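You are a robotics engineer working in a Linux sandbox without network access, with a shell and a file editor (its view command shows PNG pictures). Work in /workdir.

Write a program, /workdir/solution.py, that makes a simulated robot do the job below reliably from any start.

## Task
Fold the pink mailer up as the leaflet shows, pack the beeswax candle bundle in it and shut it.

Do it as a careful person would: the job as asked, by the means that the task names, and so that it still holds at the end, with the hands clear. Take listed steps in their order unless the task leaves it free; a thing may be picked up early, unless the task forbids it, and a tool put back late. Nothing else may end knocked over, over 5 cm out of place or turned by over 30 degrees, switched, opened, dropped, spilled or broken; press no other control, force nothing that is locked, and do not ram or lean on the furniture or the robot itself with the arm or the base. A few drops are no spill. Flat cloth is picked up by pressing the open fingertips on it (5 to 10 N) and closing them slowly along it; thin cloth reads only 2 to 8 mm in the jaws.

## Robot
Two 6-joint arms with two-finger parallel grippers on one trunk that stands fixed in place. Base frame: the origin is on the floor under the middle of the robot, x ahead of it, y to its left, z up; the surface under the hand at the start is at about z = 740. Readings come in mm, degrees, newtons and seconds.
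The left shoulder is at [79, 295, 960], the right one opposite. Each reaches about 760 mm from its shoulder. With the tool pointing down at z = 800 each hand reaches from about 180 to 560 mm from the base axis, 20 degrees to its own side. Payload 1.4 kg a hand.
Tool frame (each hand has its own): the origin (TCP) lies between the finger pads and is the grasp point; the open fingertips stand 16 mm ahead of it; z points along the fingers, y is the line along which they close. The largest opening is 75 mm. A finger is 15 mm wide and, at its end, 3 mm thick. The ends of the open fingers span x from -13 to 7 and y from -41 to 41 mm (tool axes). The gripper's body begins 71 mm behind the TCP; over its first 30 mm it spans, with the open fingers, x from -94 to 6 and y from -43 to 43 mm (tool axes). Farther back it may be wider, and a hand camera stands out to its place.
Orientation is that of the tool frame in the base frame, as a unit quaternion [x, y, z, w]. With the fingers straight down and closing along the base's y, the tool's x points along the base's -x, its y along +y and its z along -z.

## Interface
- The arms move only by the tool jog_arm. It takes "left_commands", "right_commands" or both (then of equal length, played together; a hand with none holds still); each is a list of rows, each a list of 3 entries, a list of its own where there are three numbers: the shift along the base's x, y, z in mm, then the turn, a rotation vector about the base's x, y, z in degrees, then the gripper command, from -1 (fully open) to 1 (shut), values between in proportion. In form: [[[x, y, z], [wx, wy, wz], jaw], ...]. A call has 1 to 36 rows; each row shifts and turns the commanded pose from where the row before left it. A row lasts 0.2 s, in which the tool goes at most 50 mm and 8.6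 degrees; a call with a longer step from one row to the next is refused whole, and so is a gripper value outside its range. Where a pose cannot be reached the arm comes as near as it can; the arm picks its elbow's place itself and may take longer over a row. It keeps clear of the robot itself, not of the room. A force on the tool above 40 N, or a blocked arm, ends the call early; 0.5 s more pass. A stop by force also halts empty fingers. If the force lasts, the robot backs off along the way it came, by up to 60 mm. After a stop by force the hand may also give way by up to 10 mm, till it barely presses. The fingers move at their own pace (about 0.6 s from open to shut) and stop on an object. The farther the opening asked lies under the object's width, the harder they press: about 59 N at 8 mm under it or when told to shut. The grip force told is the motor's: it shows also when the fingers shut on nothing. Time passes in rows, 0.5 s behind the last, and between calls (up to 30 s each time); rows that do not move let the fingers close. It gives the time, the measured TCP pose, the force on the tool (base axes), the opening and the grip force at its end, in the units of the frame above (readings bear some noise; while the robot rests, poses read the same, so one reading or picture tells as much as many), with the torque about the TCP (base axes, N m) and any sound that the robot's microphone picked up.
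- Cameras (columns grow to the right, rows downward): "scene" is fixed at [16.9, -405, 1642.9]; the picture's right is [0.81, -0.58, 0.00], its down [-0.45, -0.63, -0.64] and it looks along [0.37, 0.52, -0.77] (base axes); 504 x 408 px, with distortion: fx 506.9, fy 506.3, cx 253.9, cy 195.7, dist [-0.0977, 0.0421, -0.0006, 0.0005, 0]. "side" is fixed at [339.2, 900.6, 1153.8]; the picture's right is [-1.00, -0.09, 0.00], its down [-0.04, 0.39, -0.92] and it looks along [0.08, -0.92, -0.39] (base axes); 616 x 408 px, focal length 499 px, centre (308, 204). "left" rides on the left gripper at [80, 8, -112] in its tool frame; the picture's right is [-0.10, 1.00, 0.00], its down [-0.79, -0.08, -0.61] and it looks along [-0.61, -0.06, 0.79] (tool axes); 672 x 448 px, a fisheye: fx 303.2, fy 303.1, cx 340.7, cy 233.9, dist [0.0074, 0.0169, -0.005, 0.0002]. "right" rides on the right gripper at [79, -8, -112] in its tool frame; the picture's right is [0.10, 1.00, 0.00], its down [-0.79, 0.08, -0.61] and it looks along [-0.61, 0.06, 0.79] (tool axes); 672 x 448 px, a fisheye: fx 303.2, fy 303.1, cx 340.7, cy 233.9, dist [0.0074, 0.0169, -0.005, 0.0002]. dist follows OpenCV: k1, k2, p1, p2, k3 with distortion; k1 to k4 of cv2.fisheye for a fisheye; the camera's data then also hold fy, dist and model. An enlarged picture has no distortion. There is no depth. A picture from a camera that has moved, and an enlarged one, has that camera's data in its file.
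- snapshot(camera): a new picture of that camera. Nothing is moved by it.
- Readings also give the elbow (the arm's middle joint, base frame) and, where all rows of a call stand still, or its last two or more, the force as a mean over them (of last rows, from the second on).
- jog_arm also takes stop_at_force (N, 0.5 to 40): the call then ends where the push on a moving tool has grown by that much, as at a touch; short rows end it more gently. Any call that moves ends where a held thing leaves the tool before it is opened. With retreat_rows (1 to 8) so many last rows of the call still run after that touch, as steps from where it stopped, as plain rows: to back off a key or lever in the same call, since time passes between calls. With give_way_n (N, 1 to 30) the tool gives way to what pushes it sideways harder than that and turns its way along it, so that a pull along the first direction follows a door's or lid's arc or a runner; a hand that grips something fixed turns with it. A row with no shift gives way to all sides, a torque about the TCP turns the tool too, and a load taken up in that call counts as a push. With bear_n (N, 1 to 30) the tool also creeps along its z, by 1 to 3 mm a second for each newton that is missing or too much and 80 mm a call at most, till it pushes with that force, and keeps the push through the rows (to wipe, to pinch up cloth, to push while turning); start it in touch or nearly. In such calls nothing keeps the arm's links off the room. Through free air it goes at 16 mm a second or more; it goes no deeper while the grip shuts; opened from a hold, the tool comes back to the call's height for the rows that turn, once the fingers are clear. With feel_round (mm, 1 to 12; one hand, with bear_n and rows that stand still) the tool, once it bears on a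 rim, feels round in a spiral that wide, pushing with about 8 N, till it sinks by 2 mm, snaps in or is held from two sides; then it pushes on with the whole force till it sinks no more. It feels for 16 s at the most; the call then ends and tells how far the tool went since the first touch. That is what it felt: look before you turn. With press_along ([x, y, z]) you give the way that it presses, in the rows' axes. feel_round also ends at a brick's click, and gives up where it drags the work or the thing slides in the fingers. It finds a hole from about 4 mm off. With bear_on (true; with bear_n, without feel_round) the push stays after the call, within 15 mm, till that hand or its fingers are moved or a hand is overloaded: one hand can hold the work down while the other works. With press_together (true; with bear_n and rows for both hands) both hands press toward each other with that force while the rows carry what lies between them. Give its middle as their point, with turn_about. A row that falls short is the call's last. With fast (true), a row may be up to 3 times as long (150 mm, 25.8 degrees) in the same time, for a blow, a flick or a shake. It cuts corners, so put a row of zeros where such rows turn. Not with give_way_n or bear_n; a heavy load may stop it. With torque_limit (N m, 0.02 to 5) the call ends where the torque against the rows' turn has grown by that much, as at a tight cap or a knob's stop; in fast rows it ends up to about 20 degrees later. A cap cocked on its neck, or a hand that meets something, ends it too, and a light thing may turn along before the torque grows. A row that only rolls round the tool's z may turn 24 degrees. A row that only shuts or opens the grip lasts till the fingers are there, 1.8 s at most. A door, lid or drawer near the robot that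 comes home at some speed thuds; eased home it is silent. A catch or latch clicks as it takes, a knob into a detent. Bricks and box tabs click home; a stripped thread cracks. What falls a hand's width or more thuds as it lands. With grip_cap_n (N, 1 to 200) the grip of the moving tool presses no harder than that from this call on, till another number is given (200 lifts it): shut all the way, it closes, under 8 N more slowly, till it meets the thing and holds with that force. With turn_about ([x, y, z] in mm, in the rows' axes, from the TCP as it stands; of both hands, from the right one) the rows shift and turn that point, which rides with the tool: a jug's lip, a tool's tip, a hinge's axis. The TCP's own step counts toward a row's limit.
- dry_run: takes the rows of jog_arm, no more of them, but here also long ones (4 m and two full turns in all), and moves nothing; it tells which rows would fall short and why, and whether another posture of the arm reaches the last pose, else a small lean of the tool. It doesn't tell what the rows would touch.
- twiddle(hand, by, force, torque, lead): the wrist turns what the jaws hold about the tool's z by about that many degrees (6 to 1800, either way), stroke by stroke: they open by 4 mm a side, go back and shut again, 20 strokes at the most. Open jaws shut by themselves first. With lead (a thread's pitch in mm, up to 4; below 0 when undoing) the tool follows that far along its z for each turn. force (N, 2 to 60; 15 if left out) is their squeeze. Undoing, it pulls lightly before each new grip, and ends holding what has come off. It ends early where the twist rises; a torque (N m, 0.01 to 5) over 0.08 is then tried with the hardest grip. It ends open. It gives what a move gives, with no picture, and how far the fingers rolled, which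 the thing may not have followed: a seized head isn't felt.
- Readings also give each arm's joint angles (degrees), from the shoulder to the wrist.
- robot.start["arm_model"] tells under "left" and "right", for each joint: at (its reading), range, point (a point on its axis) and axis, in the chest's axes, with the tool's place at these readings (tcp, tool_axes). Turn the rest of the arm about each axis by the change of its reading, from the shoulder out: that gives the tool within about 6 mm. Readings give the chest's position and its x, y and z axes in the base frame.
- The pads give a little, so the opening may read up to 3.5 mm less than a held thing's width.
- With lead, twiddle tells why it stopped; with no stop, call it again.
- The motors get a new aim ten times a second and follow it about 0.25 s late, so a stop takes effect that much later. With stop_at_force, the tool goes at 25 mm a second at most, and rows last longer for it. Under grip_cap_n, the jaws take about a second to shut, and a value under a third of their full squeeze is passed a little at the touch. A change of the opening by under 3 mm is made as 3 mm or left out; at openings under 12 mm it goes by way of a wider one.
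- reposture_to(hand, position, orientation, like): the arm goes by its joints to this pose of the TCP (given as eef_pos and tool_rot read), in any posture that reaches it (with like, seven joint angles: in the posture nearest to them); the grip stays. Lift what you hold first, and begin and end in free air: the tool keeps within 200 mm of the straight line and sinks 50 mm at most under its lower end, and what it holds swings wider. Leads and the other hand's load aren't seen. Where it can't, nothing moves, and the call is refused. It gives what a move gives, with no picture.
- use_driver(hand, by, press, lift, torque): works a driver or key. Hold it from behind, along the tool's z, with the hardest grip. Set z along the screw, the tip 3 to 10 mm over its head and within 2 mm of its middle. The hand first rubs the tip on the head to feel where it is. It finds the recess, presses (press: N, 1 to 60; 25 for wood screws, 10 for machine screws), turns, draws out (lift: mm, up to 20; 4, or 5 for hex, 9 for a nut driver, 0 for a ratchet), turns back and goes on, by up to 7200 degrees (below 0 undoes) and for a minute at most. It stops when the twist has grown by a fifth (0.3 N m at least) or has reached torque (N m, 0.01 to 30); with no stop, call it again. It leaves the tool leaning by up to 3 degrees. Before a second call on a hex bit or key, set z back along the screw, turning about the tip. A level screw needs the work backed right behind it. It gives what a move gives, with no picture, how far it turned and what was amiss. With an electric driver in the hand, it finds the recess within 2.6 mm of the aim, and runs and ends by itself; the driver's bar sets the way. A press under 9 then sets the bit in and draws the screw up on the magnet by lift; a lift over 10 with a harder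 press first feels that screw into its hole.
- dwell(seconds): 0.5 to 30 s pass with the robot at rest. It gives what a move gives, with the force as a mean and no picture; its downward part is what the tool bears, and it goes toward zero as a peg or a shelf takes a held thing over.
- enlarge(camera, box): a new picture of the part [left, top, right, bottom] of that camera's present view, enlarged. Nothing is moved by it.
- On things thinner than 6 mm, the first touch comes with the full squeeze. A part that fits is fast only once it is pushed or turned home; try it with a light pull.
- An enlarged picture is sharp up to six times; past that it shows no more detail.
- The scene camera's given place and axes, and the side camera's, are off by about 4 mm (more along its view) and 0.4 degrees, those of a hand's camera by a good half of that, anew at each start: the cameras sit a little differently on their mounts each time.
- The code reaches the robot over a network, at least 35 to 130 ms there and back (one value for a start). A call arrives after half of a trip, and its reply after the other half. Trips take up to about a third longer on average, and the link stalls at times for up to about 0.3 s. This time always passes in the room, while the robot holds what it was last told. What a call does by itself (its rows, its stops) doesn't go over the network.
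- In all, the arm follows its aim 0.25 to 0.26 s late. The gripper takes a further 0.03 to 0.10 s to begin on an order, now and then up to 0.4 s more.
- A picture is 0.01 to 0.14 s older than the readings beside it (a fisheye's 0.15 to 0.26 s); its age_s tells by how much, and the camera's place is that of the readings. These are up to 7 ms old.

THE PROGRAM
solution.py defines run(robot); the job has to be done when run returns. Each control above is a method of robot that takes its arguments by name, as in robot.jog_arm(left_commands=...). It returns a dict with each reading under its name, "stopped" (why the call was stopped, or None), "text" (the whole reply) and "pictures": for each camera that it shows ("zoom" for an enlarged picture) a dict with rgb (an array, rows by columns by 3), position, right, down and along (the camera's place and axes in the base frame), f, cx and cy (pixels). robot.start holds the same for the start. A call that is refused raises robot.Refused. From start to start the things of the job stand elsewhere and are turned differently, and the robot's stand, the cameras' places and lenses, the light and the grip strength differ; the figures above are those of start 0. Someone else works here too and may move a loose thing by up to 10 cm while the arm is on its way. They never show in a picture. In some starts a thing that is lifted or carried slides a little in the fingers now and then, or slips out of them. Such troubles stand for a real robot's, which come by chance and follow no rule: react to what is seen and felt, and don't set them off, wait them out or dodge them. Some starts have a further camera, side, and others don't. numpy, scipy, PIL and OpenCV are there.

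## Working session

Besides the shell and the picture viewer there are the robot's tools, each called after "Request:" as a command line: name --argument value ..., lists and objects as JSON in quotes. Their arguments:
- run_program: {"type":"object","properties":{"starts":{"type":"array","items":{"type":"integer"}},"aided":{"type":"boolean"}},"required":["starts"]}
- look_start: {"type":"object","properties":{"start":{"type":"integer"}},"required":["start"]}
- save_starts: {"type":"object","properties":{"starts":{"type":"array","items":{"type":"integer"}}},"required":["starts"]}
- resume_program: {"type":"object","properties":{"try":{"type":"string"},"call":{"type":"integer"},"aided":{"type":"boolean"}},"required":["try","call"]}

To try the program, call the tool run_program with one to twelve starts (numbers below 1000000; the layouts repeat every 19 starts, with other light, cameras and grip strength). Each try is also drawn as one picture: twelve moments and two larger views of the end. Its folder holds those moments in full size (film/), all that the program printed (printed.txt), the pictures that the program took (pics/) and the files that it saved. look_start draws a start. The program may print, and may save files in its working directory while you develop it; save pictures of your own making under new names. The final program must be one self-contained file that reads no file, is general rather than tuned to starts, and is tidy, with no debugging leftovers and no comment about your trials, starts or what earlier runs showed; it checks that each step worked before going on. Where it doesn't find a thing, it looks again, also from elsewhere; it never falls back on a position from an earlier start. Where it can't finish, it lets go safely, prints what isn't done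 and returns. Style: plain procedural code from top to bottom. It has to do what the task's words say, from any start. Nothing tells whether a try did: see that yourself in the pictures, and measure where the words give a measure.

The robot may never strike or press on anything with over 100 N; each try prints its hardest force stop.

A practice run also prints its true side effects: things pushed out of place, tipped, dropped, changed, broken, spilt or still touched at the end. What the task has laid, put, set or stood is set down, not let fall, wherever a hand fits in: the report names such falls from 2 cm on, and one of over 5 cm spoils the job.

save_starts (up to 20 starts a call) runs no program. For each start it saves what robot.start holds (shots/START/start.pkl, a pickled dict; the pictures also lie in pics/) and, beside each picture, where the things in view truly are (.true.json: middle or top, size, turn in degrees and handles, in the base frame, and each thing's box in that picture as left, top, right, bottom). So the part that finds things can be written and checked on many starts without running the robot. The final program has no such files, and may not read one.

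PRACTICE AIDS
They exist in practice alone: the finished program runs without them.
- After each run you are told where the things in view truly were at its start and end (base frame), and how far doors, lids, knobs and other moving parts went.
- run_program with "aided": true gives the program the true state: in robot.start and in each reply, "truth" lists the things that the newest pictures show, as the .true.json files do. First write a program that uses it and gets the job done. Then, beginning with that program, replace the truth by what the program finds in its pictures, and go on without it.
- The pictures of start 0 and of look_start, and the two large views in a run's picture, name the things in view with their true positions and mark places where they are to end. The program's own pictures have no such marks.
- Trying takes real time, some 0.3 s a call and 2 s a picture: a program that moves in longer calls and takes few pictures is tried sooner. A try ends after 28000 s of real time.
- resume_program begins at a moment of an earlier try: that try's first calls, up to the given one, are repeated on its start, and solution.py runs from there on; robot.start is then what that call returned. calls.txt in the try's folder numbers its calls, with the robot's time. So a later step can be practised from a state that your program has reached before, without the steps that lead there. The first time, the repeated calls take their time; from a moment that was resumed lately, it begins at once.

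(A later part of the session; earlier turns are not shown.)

```bash
cd /workdir && ls && wc -l src/*.py dev/*.py && cat dev/w1.py
```

```text
dev
geo.py
m.png
m2.png
mk.sh
mockall.sh
mont.py
ov.py
ov0.png
ov10.png
pics
rect.py
rect_raw.png
rect_uv.npy
runs
shots
solution.py
src
src_090
src_091
src_092
src_093
src_old
start0
   197 src/a_model.py
   290 src/b_arm.py
   317 src/c_vision.py
   760 src/d_steps.py
   179 src/e_job.py
    20 dev/an1.py
    38 dev/an2.py
    17 dev/an3.py
    12 dev/an4.py
    17 dev/an5.py
    18 dev/an6.py
    12 dev/an7.py
    12 dev/an8.py
    22 dev/e1.py
    17 dev/e10.py
    16 dev/e11.py
    15 dev/e12.py
    32 dev/e13.py
    29 dev/e2.py
    16 dev/e3.py
    26 dev/e4.py
    26 dev/e5.py
    20 dev/e6.py
    22 dev/e7.py
    26 dev/e8.py
    21 dev/e9.py
    26 dev/e9b.py
     8 dev/edit.py
    37 dev/exp_cal.py
    94 dev/harness.py
    42 dev/kin.py
    30 dev/lagfit.py
     5 dev/lib.py
   154 dev/lib1.py
    95 dev/mock.py
    25 dev/opt.py
    21 dev/ov.py
    27 dev/p1.py
     7 dev/s1.py
    85 dev/s2.py
    23 dev/s3.py
    18 dev/sumlog.py
    16 dev/top.py
    16 dev/ve.py
    57 dev/vis0.py
    15 dev/vt2.py
    11 dev/vt3.py
    26 dev/vtest.py
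    23 dev/w1.py
  3038 total
import sys;sys.path.insert(0,'/workdir/dev')
from mock import *
from solution import *
n,name,A,B,St=pickle.load(open('/workdir/runs/093_start4/ck_side1.pkl','rb'));ARM.update(A);BELIEF.update(B);S.update(St)
value('place')[:]=376,0,-90
for h in ARM: value(h+' joints')[:]=0;value(h+' shift')[:]=0;ARM[h]['heading']=np.zeros(6)
for k,v in {**side_folds(1,90,80,100,90,90),**side_folds(-1,90,80,100,90,90),'front':88,'back':88,'lid':0,'tuck':0,'left wing':0,'right wing':0}.items(): value(k)[:]=v
def test(tag,gw,gh):
    C={};Cc={}
    for h,g in (('right',gw),('left',gh)):
        ARM[h].update(q=joints_for(h,g,-99),push=g['push'],gap=g['gap'])
        C[h]=cloud(h,ARM[h]['q'],g['gap']);Cc[h]=np.vstack(cloud(h,ARM[h]['q']+lead_of(ARM[h]),g['gap']))
    X=Cc['right'];beam=np.hypot(np.maximum(X[:,0]-150,0),np.maximum(abs(X[:,2]-875)-45,0)).min()
    d,i=cKDTree(np.vstack(C['left'])).query(np.vstack(C['right']));dc=cKDTree(Cc['left']).query(Cc['right'])[0].min()
    P={h:panel_dist(np.vstack([C[h][1],C[h][0][np.tile(FP[:,2]<-12,2)]])) for h in C}
    print(tag,f'beam {beam:.0f} hands {d.min():.0f} cmd {dc:.0f} at',to_box(np.vstack(C['right'])[d.argmin()]).round(),*[f'{h[0]}:{k} {v[0]:.0f}' for h in P for k,v in P[h].items() if v[0]<10 and k in('front','back','lid','right wing','left top','left wing')])
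H=lambda p=(-33,-8),r=10,l=(-35,-12):at(1,(*p,2),r,l,push=(0,0,-12))
def W(lu,lv,v,press,tq,gap=15):
    g=at(1,(88.5,v,8),90,(lu,lv),gap,(-1,0),(3,0,-press));g['push'][3:]-=tq*box_frame()[0][:,1];return g
test('old drag',at(1,(88.5,-12,9),90,(-4,-26),18,(-1,0),(7,0,-7)),H())
test('old deep',at(1,(83,-12,7),90,(0,-29),28,push=(-3,0,-5)),H())
for a in ((-8,-26,-12,17,500),(-8,-26,-12,11,500),(-6,-26,-12,11,450,13),(-6,-23,-16,11,450,13),(-6,-23,-14,14,450,13)): test(a,W(*a),H())
for h in (H((-36,-8),10,(-38,-12)),H((-33,-8),0,(-35,-12)),H((-33,-8),20,(-35,-12)),H((-33,0),10,(-35,-12)),H((-33,-8),10,(-40,-12))): test('h',W(-6,-23,-14,14,450,13),h)
```

```bash
cd /workdir && cat src/d_steps.py
```

```text
# ---------------------------------------------------------------- small deeds

def bent(name, degrees, spread, shaken=3):
    """A flap has been worked on, which may also have shifted the mailer."""
    for flap in FOLDS:
        expect(flap, angle(flap), 1.5)
    expect(name, degrees, spread)
    expect("place", value("place"), np.array([1, 1, 0.4]) * shaken)


def settled(name, degrees, spread):
    """A fold is now known to stand at that angle, whatever was believed before."""
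    slot = BELIEF["slot"][name]
    BELIEF["cov"][slot, :] = BELIEF["cov"][:, slot] = 0
    expect(name, degrees, spread)


def hover(hand, aim):
    """Takes the hand to a pose over the mailer and looks, till the mailer is found to lie still."""
    for _ in range(3):
        goal = aim()
        higher = max(aimed(hand)["tip"][2] - goal["tip"][2] - 40, 0)
        above = [pose(goal["tip"] + part * higher * UP, goal["tool"], goal["gap"]) for part in (1, 0.6, 0.3)]
        move({hand: [step for step in above if within_reach(hand, [step])][:1] + [goal]}, rest=2, free=True)
        if look(hand) < 12:
            return
    raise Trouble("the mailer does not stay in place")


def hold(hand, side, point, roll, lean, press=20, floor=0):
    """Presses the fingers on the card or the table, so that the other hand can work on the mailer."""
    aside = np.array(point) + 0.2 * np.array(lean)
    hover(hand, lambda: at(side, (*aside, 100), roll, lean))
    move({hand: [at(side, (*aside, floor + 25), roll, lean)]}, step=20)
    move({hand: [at(side, (*point, floor + 7), roll, lean)]}, step=7, free=True)
    move({hand: [at(side, (*point, floor + 2), roll, lean, push=(0, 0, -press))]}, step=3)
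    print('hold', err(hand))  #D


def stroke(hand, path, press):
    """The poses that take pressed fingers along a path on the table, flat side first, or None out of reach."""
    ways = np.gradient(path, axis=0)
    ways /= np.linalg.norm(ways, axis=1)[:, None]
    rear = np.degrees(np.arctan2(*-ways.mean(0)[1::-1]))
    for heading in rear + np.array([0, 30, -30, 60, -60, 90, -90, 120, -120]):
        goals = [standing(hand, point, heading, press * (0.55 * way - UP)) for point, way in zip(path, ways)]
        above = [pose(goal["tip"] + 60 * UP, goal["tool"]) for goal in (goals[0], goals[-1])]
        if within_reach(hand, above + goals):
            return goals
    return None


def slide(hand, goals):
    """Sets the fingers down at the first of these poses, takes them through the others and lifts them."""
    tip, tool, push = goals[0]["tip"], goals[0]["tool"], goals[0]["push"]
    move({hand: [pose(tip + 60 * UP, tool, 0), pose(tip + 25 * UP, tool)]})
    move({hand: [pose(tip + 6 * UP, tool)]}, step=7, free=True)
    move({hand: [pose(tip, tool, push=push * [0, 0, 1, 0, 0, 0])]}, step=3)
    print('z', end=' ')  #D
    for k in range(1, len(goals), 2):
        print((measured(hand)[0][2] - TABLE).round(1), end=' ')  #D
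        move({hand: goals[k:k + 2]}, step=10)
    print((measured(hand)[0][2] - TABLE).round(1), err(hand))  #D
    move({hand: [raised(hand, 1), raised(hand, 60)]})


def drag_blank(shift):
    """Draws the flat blank over the table, pressing on its middle line."""
    spots = from_box([(0, v, 2) for v in (0, 30, 80, 130, 170)])
    for part in (1, 0.6, 0.3):
        for spot in spots[np.argsort(abs(spots[:, 0] + shift[0] / 2 - 350))]:
            hand = "left" if spot[1] + part * shift[1] / 2 > 0 else "right"
            goals = stroke(hand, np.linspace(spot, spot + part * shift, 5), 12)
            if goals:
                slide(hand, goals)
                return hand
    raise Trouble("the blank lies out of reach")


def go_home(hand, way_out=()):
    """Follows the way out as far as the arm can and goes on to the parking place, by the joints if need be."""
    way = []
    for step in in_steps(hand, way_out, 25, 7):
        if joints_for(hand, step) is None:
            break
        way.append(step)
    rest = in_steps(hand, way + [parked(hand)], 30, 7)[len(way):]
    if any(joints_for(hand, step) is None for step in rest):
        low, high = ARM[hand]["chain"]["range"].T
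        start = np.clip(joints_for(hand, way[-1]) if way else ARM[hand]["q"], low + 0.04, high - 0.04)
        rest = [pose(*fingertips(hand, q)) for q in np.linspace(start, joints_for(hand, parked(hand)), 25)]
    move({hand: way + rest})


def let_go(hand):
    """Takes the push off, draws the fingers back along their length and parks the hand."""
    ease(hand)
    clear = raised(hand, 15)
    go_home(hand, [raised(hand, 1), clear, lifted(drawn_back(clear, 60), 50)])


def is_parked(hand):
    return np.linalg.norm(aimed(hand)["tip"] - parked(hand)["tip"]) < 30


def park():
    """Takes both hands away, the one that holds the mailer down last."""
    for hand in sorted(ARM, key=lambda name: ARM[name]["push"].any()):
        if ARM[hand]["push"].any():
            let_go(hand)
        elif not is_parked(hand):
            go_home(hand)
    S["hold"] = None


def bear(hand, press):
    """Changes the force with which a hand holds the mailer down."""
    move({hand: [dict(aimed(hand), push=np.r_[0, 0, -press, 0, 0, 0])]}, rest=0)


def pinch_pose(flap, tilt, gap, z, press=0, share=1.0, inset=17, inward=0):
    out = flap["out"]
    return at(1, (*(flap["crease"] - inset * out), z), flap["roll"], -tilt * out, gap, -out, (*-inward * out, -press), share)


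def pinch_rise(hand, flap):
    """The tilts through which the hand can take a pinched flap up, each with the poses to hold and to leave it."""
    wide, rise = flap["length"] + 23, []
    for tilt in range(0, 52, 3):
        held = pinch_pose(flap, tilt, flap["length"] + 17 * cos(tilt), 1, PRESS - tilt / 10, inward=5)
        leaving = [pinch_pose(flap, tilt, wide - 5, 1, 8, 1, 12), pinch_pose(flap, tilt - 5, wide, 1, 3, 1, 12),
                   pinch_pose(flap, tilt - 5, wide, 4, inset=12), pinch_pose(flap, tilt / 2, wide, 70, inset=4)]
        if not within_reach(hand, [held, *leaving]):
            break
        rise.append((held, leaving))
    return rise


def pinch_up(hand, flap):
    """Raises a flap some way: one finger stands on the card behind the crease, the other takes the edge up.

    It goes in short steps, since the jaws need time to follow the edge.
    """
    wide = flap["length"] + 23
    hover(hand, lambda: pinch_pose(flap, 0, wide, 70))
    start, rise = max(angle(flap["name"]), 0), pinch_rise(hand, flap)
    span = flap["length"] * cos(start) - start / 15
    if len(rise) < 8:
        raise Trouble(f"the {flap['name']} is out of reach")
    move({hand: [pinch_pose(flap, -2, wide, 25)]})
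    move({hand: [pinch_pose(flap, -2, wide, 7)]}, step=7, free=True)
    move({hand: [pinch_pose(flap, -2, wide, 3), pinch_pose(flap, -2, wide, 1, 10, 0.5)]}, step=3)
    pressed = pinch_pose(flap, -2, span + 17, 1, PRESS, 0.72, inward=4)
    move({hand: [pinch_pose(flap, -2, span + 17, 1, 10, 0.5), pressed]})
    move({hand: [dict(pressed, gap=span + 10)]}, rest=0, grip_cap_n=15)
    print(f"w{opening(hand)-span:.1f},g{S['reading'][hand+'_finger_force']:.0f}", end=' ')  #D
    bent(flap["name"], start + 25, 15)
    for held, leaving in rise[:max(len(rise) - int(start / 4), 8)]:
        move({hand: [dict(held, gap=span - 14)]}, rest=0)
        print(f"{tru(flap['name']):.0f}g{S['reading'][hand+'_finger_force']:.0f}", end=' ')  #D
        if S["reading"][hand + "_finger_force"] < 2:
            break
    wait(2)
    print(f"a{tru(flap['name']):.0f}", err(hand))  #D
    move({hand: leaving[:2]}, rest=2, grip_cap_n=200)
    move({hand: leaving[2:]}, rest=2)
    if MOCK(): value(flap["name"])[:] = 31  #D
    look(hand)
    show('pinched')  #D


def over_bundle(centre, heading, lean, height, gap=None):
    """The right hand's pose across a bundle whose one end points along the heading."""
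    return pose((*centre, TABLE + height), yawed(heading) @ turned([0, lean, 0]) @ DOWN, gap)


def easy_grip(bundle):
    """The heading and lean in which the right hand reaches a bundle best."""
    centre, yaw = bundle["centre"], bundle["yaw"]
    outward = np.degrees(np.arctan2(centre[1] + 300, centre[0] - 60))
    heading = outward / 2 + wrap(2 * (yaw - outward / 2)) / 2
    lean = np.clip((340 - centre[0]) / 3, 0, 30) * cos(heading)
    return heading, lean - np.clip((np.hypot(centre[0] - 60, centre[1] + 300) - 430) / 3, 0, 30) * cos(heading - outward)


def search_bundle():
    """Looks for the bundle with the fixed camera and, failing that, with the right hand from several places."""
    bundle = find_bundle(take_picture("scene"))
    for y, heading in ((-340, 0), (-200, -30), (-200, 30), (-60, 30)):
        if not bundle:
            move({"right": [pose((300, y, 930), yawed(heading) @ DOWN, 75)]}, rest=2, free=True)
            bundle = find_bundle(take_picture("right"))
    if not bundle:
        raise Trouble("the bundle is not seen")
    return bundle


def grip_bundle(grip_at):
    """Brings the hand down round the bundle and shuts it; grip_at gives the pose at a height."""
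    move({"right": [grip_at(50)]}, free=True)
    move({"right": [grip_at(8)]}, step=12)
    if measured("right")[0][2] > aimed("right")["tip"][2] + 9:
        raise Trouble("a finger came down on the bundle")
    move({"right": [raised("right", 0, 0)]}, rest=6, grip_cap_n=15)
    print('bundle grip', opening("right"))  #D
    move({"right": [raised("right", 27)]}, step=15, holding=True)


def take_bundle(grip_for):
    """Looks at the bundle from above, grips it across its middle and lifts it; gives the hand's lean."""
    bundle = search_bundle()
    for _ in range(4):
        heading, lean = grip_for(bundle)
        spot = bundle["centre"] + (lean - 10) * np.array([cos(heading), sin(heading)])
        move({"right": [over_bundle(spot, heading, lean, 85, 75)]}, rest=2, free=True)
        last, bundle = bundle, find_bundle(take_picture("right")) or search_bundle()
        print('bundle', bundle['centre'], round(bundle['yaw']), bundle['whole'], S['true']['bundle'])  #D
        if bundle["whole"] and np.linalg.norm(bundle["centre"] - last["centre"]) < 20:
            break
    heading, lean = grip_for(bundle)
    grip_bundle(lambda height: over_bundle(bundle["centre"], heading, lean, height, 75))
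    return lean


def put_bundle(grip):
    """Lowers the bundle to where the hand has that pose, and lets go."""
    move({"right": [lifted(grip, 28), lifted(grip, 14)]}, step=20, holding=True)
    if not 44 < opening("right") < 58 and not MOCK():
        raise Trouble("the bundle is not in the hand")
    move({"right": [grip]}, step=6)
    move({"right": [dict(grip, gap=60)]}, rest=3, grip_cap_n=200)
    move({"right": [raised("right", 45)]}, step=15)


def set_aside():
    put_bundle(over_bundle(S["aside"], 0, take_bundle(easy_grip), 7))
    S["done"].add("aside")


def in_mailer(point, gap=None):
    return at(1, point, 180, (20, -11), gap)


def pack():
    take_bundle(lambda seen: (20 + wrap(2 * (seen["yaw"] - 20)) / 2, -20))
    move({"right": [in_mailer(point) for point in ((200, -30, 35), (150, -30, 78), (0, -30, 78), (0, 7, 78))]},
         step=20, holding=True)
    put_bundle(in_mailer((0, 7, 11)))
    move({"right": [raised("right", 30), at(1, (10, -35, 120), 180, (20, -20), 60)]}, rest=2)
    look("right");b=find_bundle(take_picture("right"));print('packed',b and (to_box(np.r_[b['centre'],0])[:2],b['yaw'],b['whole']),to_box(np.array(S['true']['bundle'][:3])))  #D
    move({"right": [at(1, (20, 0, 230), 180, (25, -25), 46)]})
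    S["done"].add("packed")


def flap_at(name, along, roll):
    """The place on a flap of the flat blank where a hand works, and the hand's roll there."""
    panel = PANELS[name]
    out = cross(UP, panel["axis"])[:2]
    crease = panel["crease"][:2] + along * abs(panel["axis"][:2])
    return dict(name=name, crease=crease, out=out, length=((panel["outline"] - crease) @ out).max(), roll=roll)


def on_flap(flap, radius, degrees, gap=None, press=0):
    """Fingers in line with a flap that stands at that angle, their tips at that distance from its crease."""
    point = (*(flap["crease"] + radius * cos(degrees) * flap["out"]), CARD + radius * sin(degrees))
    return at(1, point, flap["roll"], (90 - degrees) * flap["out"], gap, push=(0, 0, -press))


def stand_up(hand, flap):
    """Shuts upright fingers on a raised flap and rises with it; gives the tips' distance from the crease."""
    length, start = flap["length"], angle(flap["name"])
    depth = min(length * sin(start) - 3.5, 24)

    def grip(degrees, gap, spare, z=0):
        point = flap["crease"] + (length * cos(degrees) + spare - gap / 2) * flap["out"]
        return at(1, (*point, CARD / 2 + length * sin(degrees) - depth + z), flap["roll"], gap=gap)

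    hover(hand, lambda: grip(start, 66, 12, 65))
    move({hand: [grip(start, 66, 12, 25)]})
    move({hand: [grip(start, 66, 12)]}, step=6, free=True)
    widest = depth * cos(start) / sin(start) + 4
    way = [grip(start, gap, (gap - widest) / 5) for gap in np.linspace(66, widest, 5)[1:]]
    for gap in np.arange(widest - 4, 13, -4):
        way.append(dict(grip(np.degrees(np.arctan2(depth, gap - 3)), gap, 0, 1), gap=gap - 3))
    move({hand: way + [on_flap(flap, length - depth, 90, 0)]}, step=5, rest=3)
    print(err(hand))  #D
    if opening(hand) < 0.8:
        raise Trouble(f"the fingers missed the {flap['name']}")
    return length - depth


def carry_poses(grip, goal):
    """The poses that take a grip on the mailer along as the mailer goes to a new place (x, y, yaw)."""
    turn = wrap(goal[2] - value("place")[2])
    end = np.array([*goal[:2], TABLE]) + yawed(turn) @ (grip["tip"] - box_frame()[1])
    return [pose(grip["tip"] + part * (end - grip["tip"]), yawed(part * turn) @ grip["tool"]) for part in np.linspace(0, 1, 7)]


def choose_handle(station):
    """A hand and a place on a flap that serve to raise that flap and to carry the blank by it."""
    if value("place")[2] > -72:
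        flaps = [flap_at("front", along, 0) for along in (25, -25, 50, -50, 72)]
    else:
        flaps = [flap_at("right wing", 167, 90), flap_at("right back ear", 76, 90)]
    choices = [(len(pinch_rise(hand, flap)), hand, flap) for flap in flaps for hand in ARM if within_reach(hand, [
        pinch_pose(flap, 0, 70, 70), pinch_pose(flap, -2, 66, 1, PRESS, 0.7), pinch_pose(flap, 0, 75, 65, inset=4),
        *carry_poses(on_flap(flap, 30, 90), station)])]
    steps, *choice = max(choices, key=lambda each: each[0], default=[0])
    return choice if steps > 13 else None


def carry(hand, flap, goal):
    """Slides the mailer to a new place (x, y, yaw) by a raised flap."""
    stand_up(hand, flap)
    move({hand: carry_poses(raised(hand, 2), goal)}, step=15, swivel=5)
    show('carried');print(err(hand))  #D
    now, out = aimed(hand), yawed(goal[2]) @ (*flap["out"], 0)
    move({hand: [pose(now["tip"] + 16 * out, now["tool"], 56)]}, step=6, rest=2)
    move({hand: [raised(hand, 65)]}, step=15)
    bent(flap["name"], max(angle(flap["name"]), 48), 6)
< truncated lines 321-464 >
..., a) for a in np.linspace(140, 80, 7)] + [on_ear(side, wall, 80, 25)]}, step=12)
    move({hand: [raised(hand, 70)]}, rest=2)
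    bent(wall, angle(wall) - 5, 5, 1)
    look_which(hand, *({name: degrees} for degrees in (86, 60, 30, 0)))


def flatten(hand, flap):
    """Presses a raised flap back on the table."""
    spot = flap["crease"] + 0.65 * flap["length"] * cos(angle(flap["name"])) * flap["out"]
    move({hand: [at(1, (*spot, 70), flap["roll"]), at(1, (*spot, 30), flap["roll"])]})
    spot = flap["crease"] + 0.65 * flap["length"] * flap["out"]
    move({hand: [at(1, (*spot, 8), flap["roll"]), at(1, (*spot, 2), flap["roll"], push=(0, 0, -8))]}, step=5)
    wait(6)
    move({hand: [raised(hand, 1), raised(hand, 70)]}, step=15, rest=2)
    bent(flap["name"], 20, 6)
    look(hand)


def ray(degrees):
    return np.array([cos(degrees), 0, sin(degrees)])


def under_side(side, degrees, off=0, height=0, push=(0, 0, 0)):
    """The outer finger's pad at the end of a side flap that stands at that angle."""
    point = (95.7 + off, 0, height) + np.interp(degrees, (20, 70), (108, 97)) * ray(degrees)
    return at(side, point, 90, (12, -degrees / 2.5), 45, (1, 0), push)


def lift_side(side):
    """Takes the end of a side flap up by the friction of a finger's pad."""
    hand, name = worker(side), named(side, "outer")
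    hold_base(side)
    hover(hand, lambda: under_side(side, 0, 10, 70))
    bear(other(hand), 16)
    move({hand: [under_side(side, 0, 10, 25)]})
    move({hand: [under_side(side, 0, 10, 6)]}, step=7, free=True)
    move({hand: [under_side(side, 0, 10, 0, (0, 0, -4)), under_side(side, 0, push=(-7, 0, -3))]}, step=3)
    way = [under_side(side, a, push=(np.interp(a, (10, 70), (-7, -2)), 0, 0)) for a in range(2, 80, 4)]
    move({hand: way[:3]}, step=2, rest=0)
    move({hand: way[3:6]}, step=4, rest=0)
    move({hand: way[6:]}, step=8)
    show('lift', only=('outer', 'top', 'inner'))  #D
    move({hand: [under_side(side, a) for a in (70, 60, 50)] + [under_side(side, 45, 30)]}, step=15)
    move({hand: [raised(hand, 60)]}, rest=2)
    bear(other(hand), 11)
    bent(name, 35, 10, 1)
    for part in ("top", "inner"):
        expect(named(side, part), 4, 4)
    look(hand)


def folded(side, name, point, folds):
    """Where a point of a panel lies with these folds; both points are mirrored in u where side is -1."""
    point = np.array(point) * [side, 1, 1]
    for hinge in hinges_of(name)[::-1]:
        panel = PANELS[hinge]
        fold = about(panel["axis"], np.radians(folds.get(hinge, angle(hinge))))
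        point = panel["crease"] + fold @ (point - panel["crease"])
    return point * [side, 1, 1]


def behind_wall(side, wall, degrees, off=0):
    """Shut fingertips behind the end of the front wall, or behind the wing that the back wall carries."""
    if wall == "front":
        return at(side, folded(side, wall, (86, -94, -5 - off), {wall: degrees}), 28, (33, -14))
    return at(side, folded(side, named(side, "wing"), (110, 150, -7 - off), {wall: degrees}), 28, (35, 0))


def square_wall(side, wall):
    """Pushes a wall upright again."""
    hold_base(side)
    hand, start = worker(side), angle(wall)
    hover(hand, lambda: drawn_back(behind_wall(side, wall, start, 16), 50))
    move({hand: [behind_wall(side, wall, start, 16)]}, step=15, free=True)
    move({hand: [behind_wall(side, wall, start), behind_wall(side, wall, 95, -2)]}, step=6, rest=2)
    show('squared', only=(wall, 'lid','wing'));print(err(hand))  #D
    move({hand: [behind_wall(side, wall, 80, 16), drawn_back(behind_wall(side, wall, 80, 16), 50)]}, step=12, rest=2)
    bent(wall, 87, 4, 1)
    expect(named(side, "wing"), angle(named(side, "wing")), 8)
    look(hand)


def on_side(side, outer, turn, radius, lean, spare, push=(0, 0), off=0):
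    """The inner fingertip on a side flap that is turned in at its top; the outer pad is behind that crease."""
    reach = radius * ray(outer + turn) + (4.3 + off) * ray(outer + turn - 90)
    point = (95.7, -12, CARD / 2) + 51 * ray(outer) + reach
    gap = max(1.5 + reach @ ray(180 - lean) + spare, 0)
    return at(side, point, 90, (lean, np.interp(lean, (24, 45), (-29, -16))), gap, (-1, 0), (push[0], 0, push[1]))


def over_side(side, turn):
    """The inner fingertip on the inner wall, rolled over by that angle; the outer one backs the outer wall."""
    point = (96, -12, 56) + 7 * ray(92 + turn / 2) + np.interp(turn, (110, 160), (37, 51)) * ray(90 + turn)
    lean = (np.interp(turn, (100, 165), (20, 3)), -29)
    return at(side, point, 90, lean, (97 - point[0]) / cos(lean[0]), (-1, 0), (-4, 0, -5))


def behind_side(side, outer, off=0):
    """The outer fingertip behind the outer wall, the inner one high over the inner wall."""
    point = (95.7, -12, CARD / 2) + 42 * ray(outer) + (2 + off) * ray(outer - 90)
    lean = np.interp(outer, (55, 90), (38, 24))
    return at(side, point, 90, (lean, np.interp(lean, (24, 45), (-29, -16))), 66, (1, 0))


def wedged(side, press):
    """The inner fingertip pushes the inner wall's foot outward, against the outer pad on the wall's top corner."""
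    goal = at(side, (88.5, -12, 8), 90, (-8, -26), 15, (-1, 0), (3, 0, -press))
    goal["push"][3:] -= 500 * side * box_frame()[0][:, 1]
    return goal


def crease_top(side):
    """Tips a side flap in over the ears, then bends its top crease far over while the outer wall leans out."""
    hand, start = worker(side), angle(named(side, "outer"))
    turn = angle(named(side, "top")) + angle(named(side, "inner"))
    hover(hand, lambda: drawn_back(on_side(side, start, turn, 42, 40, 0, off=22), 50))
    move({hand: [on_side(side, start, turn, 42, 40, 0, off=18)]}, step=15, free=True)
    way = [on_side(side, a, turn, 38, 40 - (a - start) / 3, 0) for a in np.linspace(start, 90, 7)]
    way += [on_side(side, 90, a, 33, 22, 20, -4 * ray(a)[::2]) for a in np.linspace(turn + 10, 78, 8)]
    move({hand: way}, step=6)
    show('over', only=SIDE);print(err(hand))  #D
    check_way(hand, 20)
    for outer, turn, lean in ((80, 92, 22), (65, 106, 24), (50, 116, 27), (38, 123, 30), (27, 129, 32)):
        push = -5 * ray(outer + turn - 90) - 1.5 * ray(outer + turn)
        steer(hand, [on_side(side, outer, turn, 32, lean, 18, push[::2])], 6, 3)
        show(outer, only=SIDE[2:]);print(err(hand))  #D
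    wait(4)
    ease(hand)
    move({hand: [on_side(side, outer, turn, 32, lean, spare, (0, -2)) for outer, turn, lean, spare in (
        (40, 118, 34, 18), (55, 108, 38, 8), (70, 100, 33, 0), (90, 92, 26, 0))]}, step=5)
    show('up', only=SIDE);print(err(hand))  #D


def right_side(side):
    """Stands a side wall up again that has sprung open, and presses its top down on the ears."""
    hand, start = worker(side), angle(named(side, "outer"))
    hover(hand, lambda: lifted(behind_side(side, start, 16), 55))
    move({hand: [behind_side(side, start, 16)]}, step=15, free=True)
    move({hand: [behind_side(side, a) for a in np.linspace(start, 90, 7)]}, step=6)
    for height, force in ((58, 3), (54, 16)):
        move({hand: [at(side, (85, -12, height), 90, (32, -22), 16, (-1, 0), (-1, 0, -force))]}, rest=2)
    wait(3)
    show('top', only=SIDE);print(err(hand))  #D


def roll_side(side):
    """Rolls the inner wall over the ears and sets its tabs into the mouths of the slots."""
    hand, turn = worker(side), angle(named(side, "top")) + angle(named(side, "inner"))
    hold_base(side)
    (crease_top if turn < 85 else right_side)(side)
    move({hand: [over_side(side, a) for a in np.linspace(np.clip(turn, 105, 150), 160, 7)]}, step=5, rest=0)
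    move({hand: [at(side, (83, -12, 7), 90, (0, -29), 28, push=(-3, 0, -5))]}, rest=2)
    show('deep', only=SIDE);print(err(hand))  #D
    check_way(hand, 26)
    for gap, u in ((22, 86), (17, 88), (13, 90), (5, 92)):
        move({hand: [at(side, (u, -12, 9), 90, (0, -26), gap)]}, step=2)
    show('squeezed', only=SIDE[2:]);print(err(hand), err(other(hand)))  #D
    for press in (5, 11, 17):
        move({hand: [wedged(side, press)]}, rest=2)
        show('dragged', only=SIDE[2:]);print(err(hand))  #D
    move({hand: [at(side, (86, -12, 9), 90, (2, -26), 22, (-1, 0))]}, rest=3)
    move({hand: [at(side, (92, -15, 65), 90, (0, -28), 36), at(side, (100, -15, 100), 90, (10, -25), 36)]}, step=15)
    bent("back", max(angle("back"), 84), 4, 1)
    expect("front", max(angle("front"), 84), 4)


def side_folds(side, *degrees):
    return {named(side, part): each for part, each in zip(("outer", "top", "inner", "front ear", "back ear"), degrees)}


def click_side(side):
    """Presses on top of the double wall, unless it has sprung open, so that its tabs click into the base."""
    hand = worker(side)
    move({hand: [at(side, (88, -15, 100), 20, (10, -15))]}, rest=2, free=True)
    look_which(hand, *(side_folds(side, *state) for state in ((90, 77, 102, 90, 90), (55, 55, 65), (60, 10, 5))))
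    show('seated', only=SIDE)  #D
    if angle(named(side, "outer")) < 78 and S["clicks"] < 2:
        return
    move({hand: [at(side, (88, -15, 62), 20, (10, -15))]}, step=7, free=True)
    for press in (6, 15):
        move({hand: [at(side, (88, -15, 54), 20, (10, -15), push=(0, 0, -press))]}, step=3, rest=3)
        show(press, only=SIDE[2:]);print(err(hand))  #D
    move({hand: [raised(hand, 1), raised(hand, 50)]}, rest=2)
    S["clicks"] += 2 * MOCK()  #D
    if S["clicks"] >= 2:
        for name, degrees in {**side_folds(side, 90, 85, 95, 90, 90), "front": 88, "back": 88}.items():
            settled(name, degrees, 1.5)


def on_wing(side, degrees, off=0, force=0):
    """Shut fingertips low on the outer face of a lid wing that is turned in by that angle."""
    point = folded(side, named(side, "wing"), (112, 153, -6 - off), {named(side, "wing"): degrees})
    face = np.array([sin(degrees), cos(degrees), 0])
    return at(side, point, 28, (33, np.clip(6 - degrees / 3, -32, 6)), push=-force * face)


def fold_wing(side):
    hand, name = worker(side), named(side, "wing")
    hold_base(side, upright=True)
    start = angle(name) - 4
    hover(hand, lambda: drawn_back(on_wing(side, start, 14), 50))
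    move({hand: [on_wing(side, start, 14)]}, step=15, free=True)
    way = [on_wing(side, a, force=min(3, (a - start) / 12)) for a in np.linspace(start, 172, 20)]
    for k in range(0, 20, 5):
        steer(hand, way[k:k + 5], 6)
        show(name, only=(name, 'lid'));print(err(hand),np.degrees(ARM[hand]['strain']))  #D
    wait(5)
    ease(hand)
    move({hand: [on_wing(side, a) for a in np.linspace(150, 80, 7)] + [on_wing(side, 80, 25)]}, step=12)
    move({hand: [raised(hand, 40)]}, rest=2)
    bent("lid", angle("lid"), 4, 2)
    look_which(hand, *({name: degrees} for degrees in (88, 62, 35, 8)))


def round_tuck(lid, tuck, gap=None, force=0, radius=25):
    """The right hand's fingers in line with the tuck, one on each face."""
    point = folded(1, "tuck", (55, 209.7 + radius, CARD / 2), {"lid": lid, "tuck": tuck})
    goal = at(1, point, 180, (38, 0), gap, push=(0, force, 0))
    return dict(goal, tool=turned(box_frame()[0][:, 0] * (angle("back") + lid + tuck - 90)) @ goal["tool"])


def fold_tuck():
    """Bends the tuck forward and the lid back."""
    hold_base(1, upright=True)
    O=('lid','tuck','wing')  #D
    hover("right", lambda: round_tuck(angle("lid"), angle("tuck") + 14, 60, radius=62))
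    lid, tuck = angle("lid"), angle("tuck")
    move({"right": [round_tuck(lid, tuck + 10, 60)]}, step=10, free=True)
    move({"right": [round_tuck(lid, tuck + 10, 0)]}, rest=4)
    show('gripped',only=O);print(err('right'))  #D
    move({"right": [round_tuck(lid - a / 6, a, None, a / 30) for a in range(10, 61, 10)]}, step=8, swivel=4)
    show('leant',only=O);print(err('right'))  #D
    move({"right": [round_tuck(-a, 50 + a * 1.1, None, 4) for a in range(15, 46, 5)]}, step=8, swivel=4)
    show('back');print(err('right'))  #D
    wait(5)
    move({"right": [round_tuck(-a, 10 + a * 2) for a in range(40, 19, -5)]}, step=10)
    move({"right": [round_tuck(-20, 50, 50)]}, rest=2)
    move({"right": [round_tuck(-20, 50, 50, radius=75)]}, step=12, rest=2)
    bent("lid", -18, 8, 1)
    expect("tuck", 48, 8)
    look("right")


def behind_corner(u, v, z, force=0):
    return at(-1, (u, v, z), 95, (50, 0), push=(0, -force, 0))


def back_stop():
    """Sets the left hand's fingers behind the mailer, so that it cannot slide away."""
    hover("left", lambda: behind_corner(130, 70, 75))
    move({"left": [behind_corner(110, 74, 42), behind_corner(74, 74, 30)]}, step=10, free=True)
    move({"left": [behind_corner(74, 60, 30)]}, step=4, rest=2)
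    bent("back", angle("back"), 0)


def on_lid(lid, tuck, force=0, press=0, off=0):
    """The right hand's near fingertip on the tuck's outer face; the far one is over the lid and may press on it."""
    point = folded(1, "tuck", (-40, 243, -off - np.interp(lid + tuck, (60, 150), (3, 0))), {"lid": lid, "tuck": tuck})
    way = angle("back") + lid + tuck
    lean = lid - np.degrees(np.arccos((33 * sin(tuck) + 2.5) / 46)) if press else 20
    goal = at(1, point, 180, (20, -lean), 46, (0, -1), (0, -force * sin(way), force * cos(way)))
    goal["push"] += at(1, point, 180, (20, -lean), 46, (0, 1), (0, -press * cos(lid), -press * sin(lid)))["push"]
    return goal


def atop_lid(lid, lean, press):
    """The right hand's far fingertip on the lid."""
    return at(1, folded(1, "lid", (-40, 170, -2), {"lid": lid}), 180, (20, lean), 46, (0, 1), (0, 0, -press))


def shut_lid():
    O=('lid','tuck','wing')  #D
    back_stop()
    show('stop');print(err('left'))  #D
    hover("right", lambda: lifted(on_lid(angle("lid"), angle("tuck"), off=12), 25))
    lid, tuck = angle("lid"), angle("tuck")
    move({"right": [on_lid(lid, tuck, off=12)]}, step=10, free=True)
    move({"right": [on_lid(lid, tuck + 2, 1)]}, step=5)
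    place, stop, backing = value("place").copy(), to_box(measured("left")[0])[1], aimed("left")
    for *stage, back in ((25, 64, 3, 0, 0), (42, 72, 3, 0, 0), (52, 85, 4, 0, 0), (56, 100, 5, 0, 2), (58, 113, 6, 1, 4),
                         (64, 113, 6, 3, 4), (72, 111, 6, 3, 4)):
        move({"left": [dict(backing, push=behind_corner(0, 0, 0, back)["push"])]}, rest=0)
        steer("right", [on_lid(*stage)], 7, 4)
        value("place")[:2] += (to_box(measured("left")[0])[1] - stop) * box_frame()[0][:2, 1]
        show(stage);print(err('right'),value('place')-place)  #D
    photo('lid',(0,-50,60),60,'scene')  #D
    move({"left": [backing], "right": [atop_lid(73, -15, 5)]}, rest=0)
    ease("right")
    move({"right": [atop_lid(76, 0, 6)]}, swivel=4)
    show('turned');print(err('right'))  #D
    move({"right": [atop_lid(91, 8, 10)]}, step=4, swivel=3)
    show('pressed');print(err('right'))  #D
    wait(6)
    move({"right": [raised("right", 1), raised("right", 60)]}, step=10, rest=3)
    show('free')  #D
    move({"left": [behind_corner(80, 74, 32), behind_corner(130, 74, 75), parked("left")]})
    move({"right": [parked("right")]});wait(20)
```

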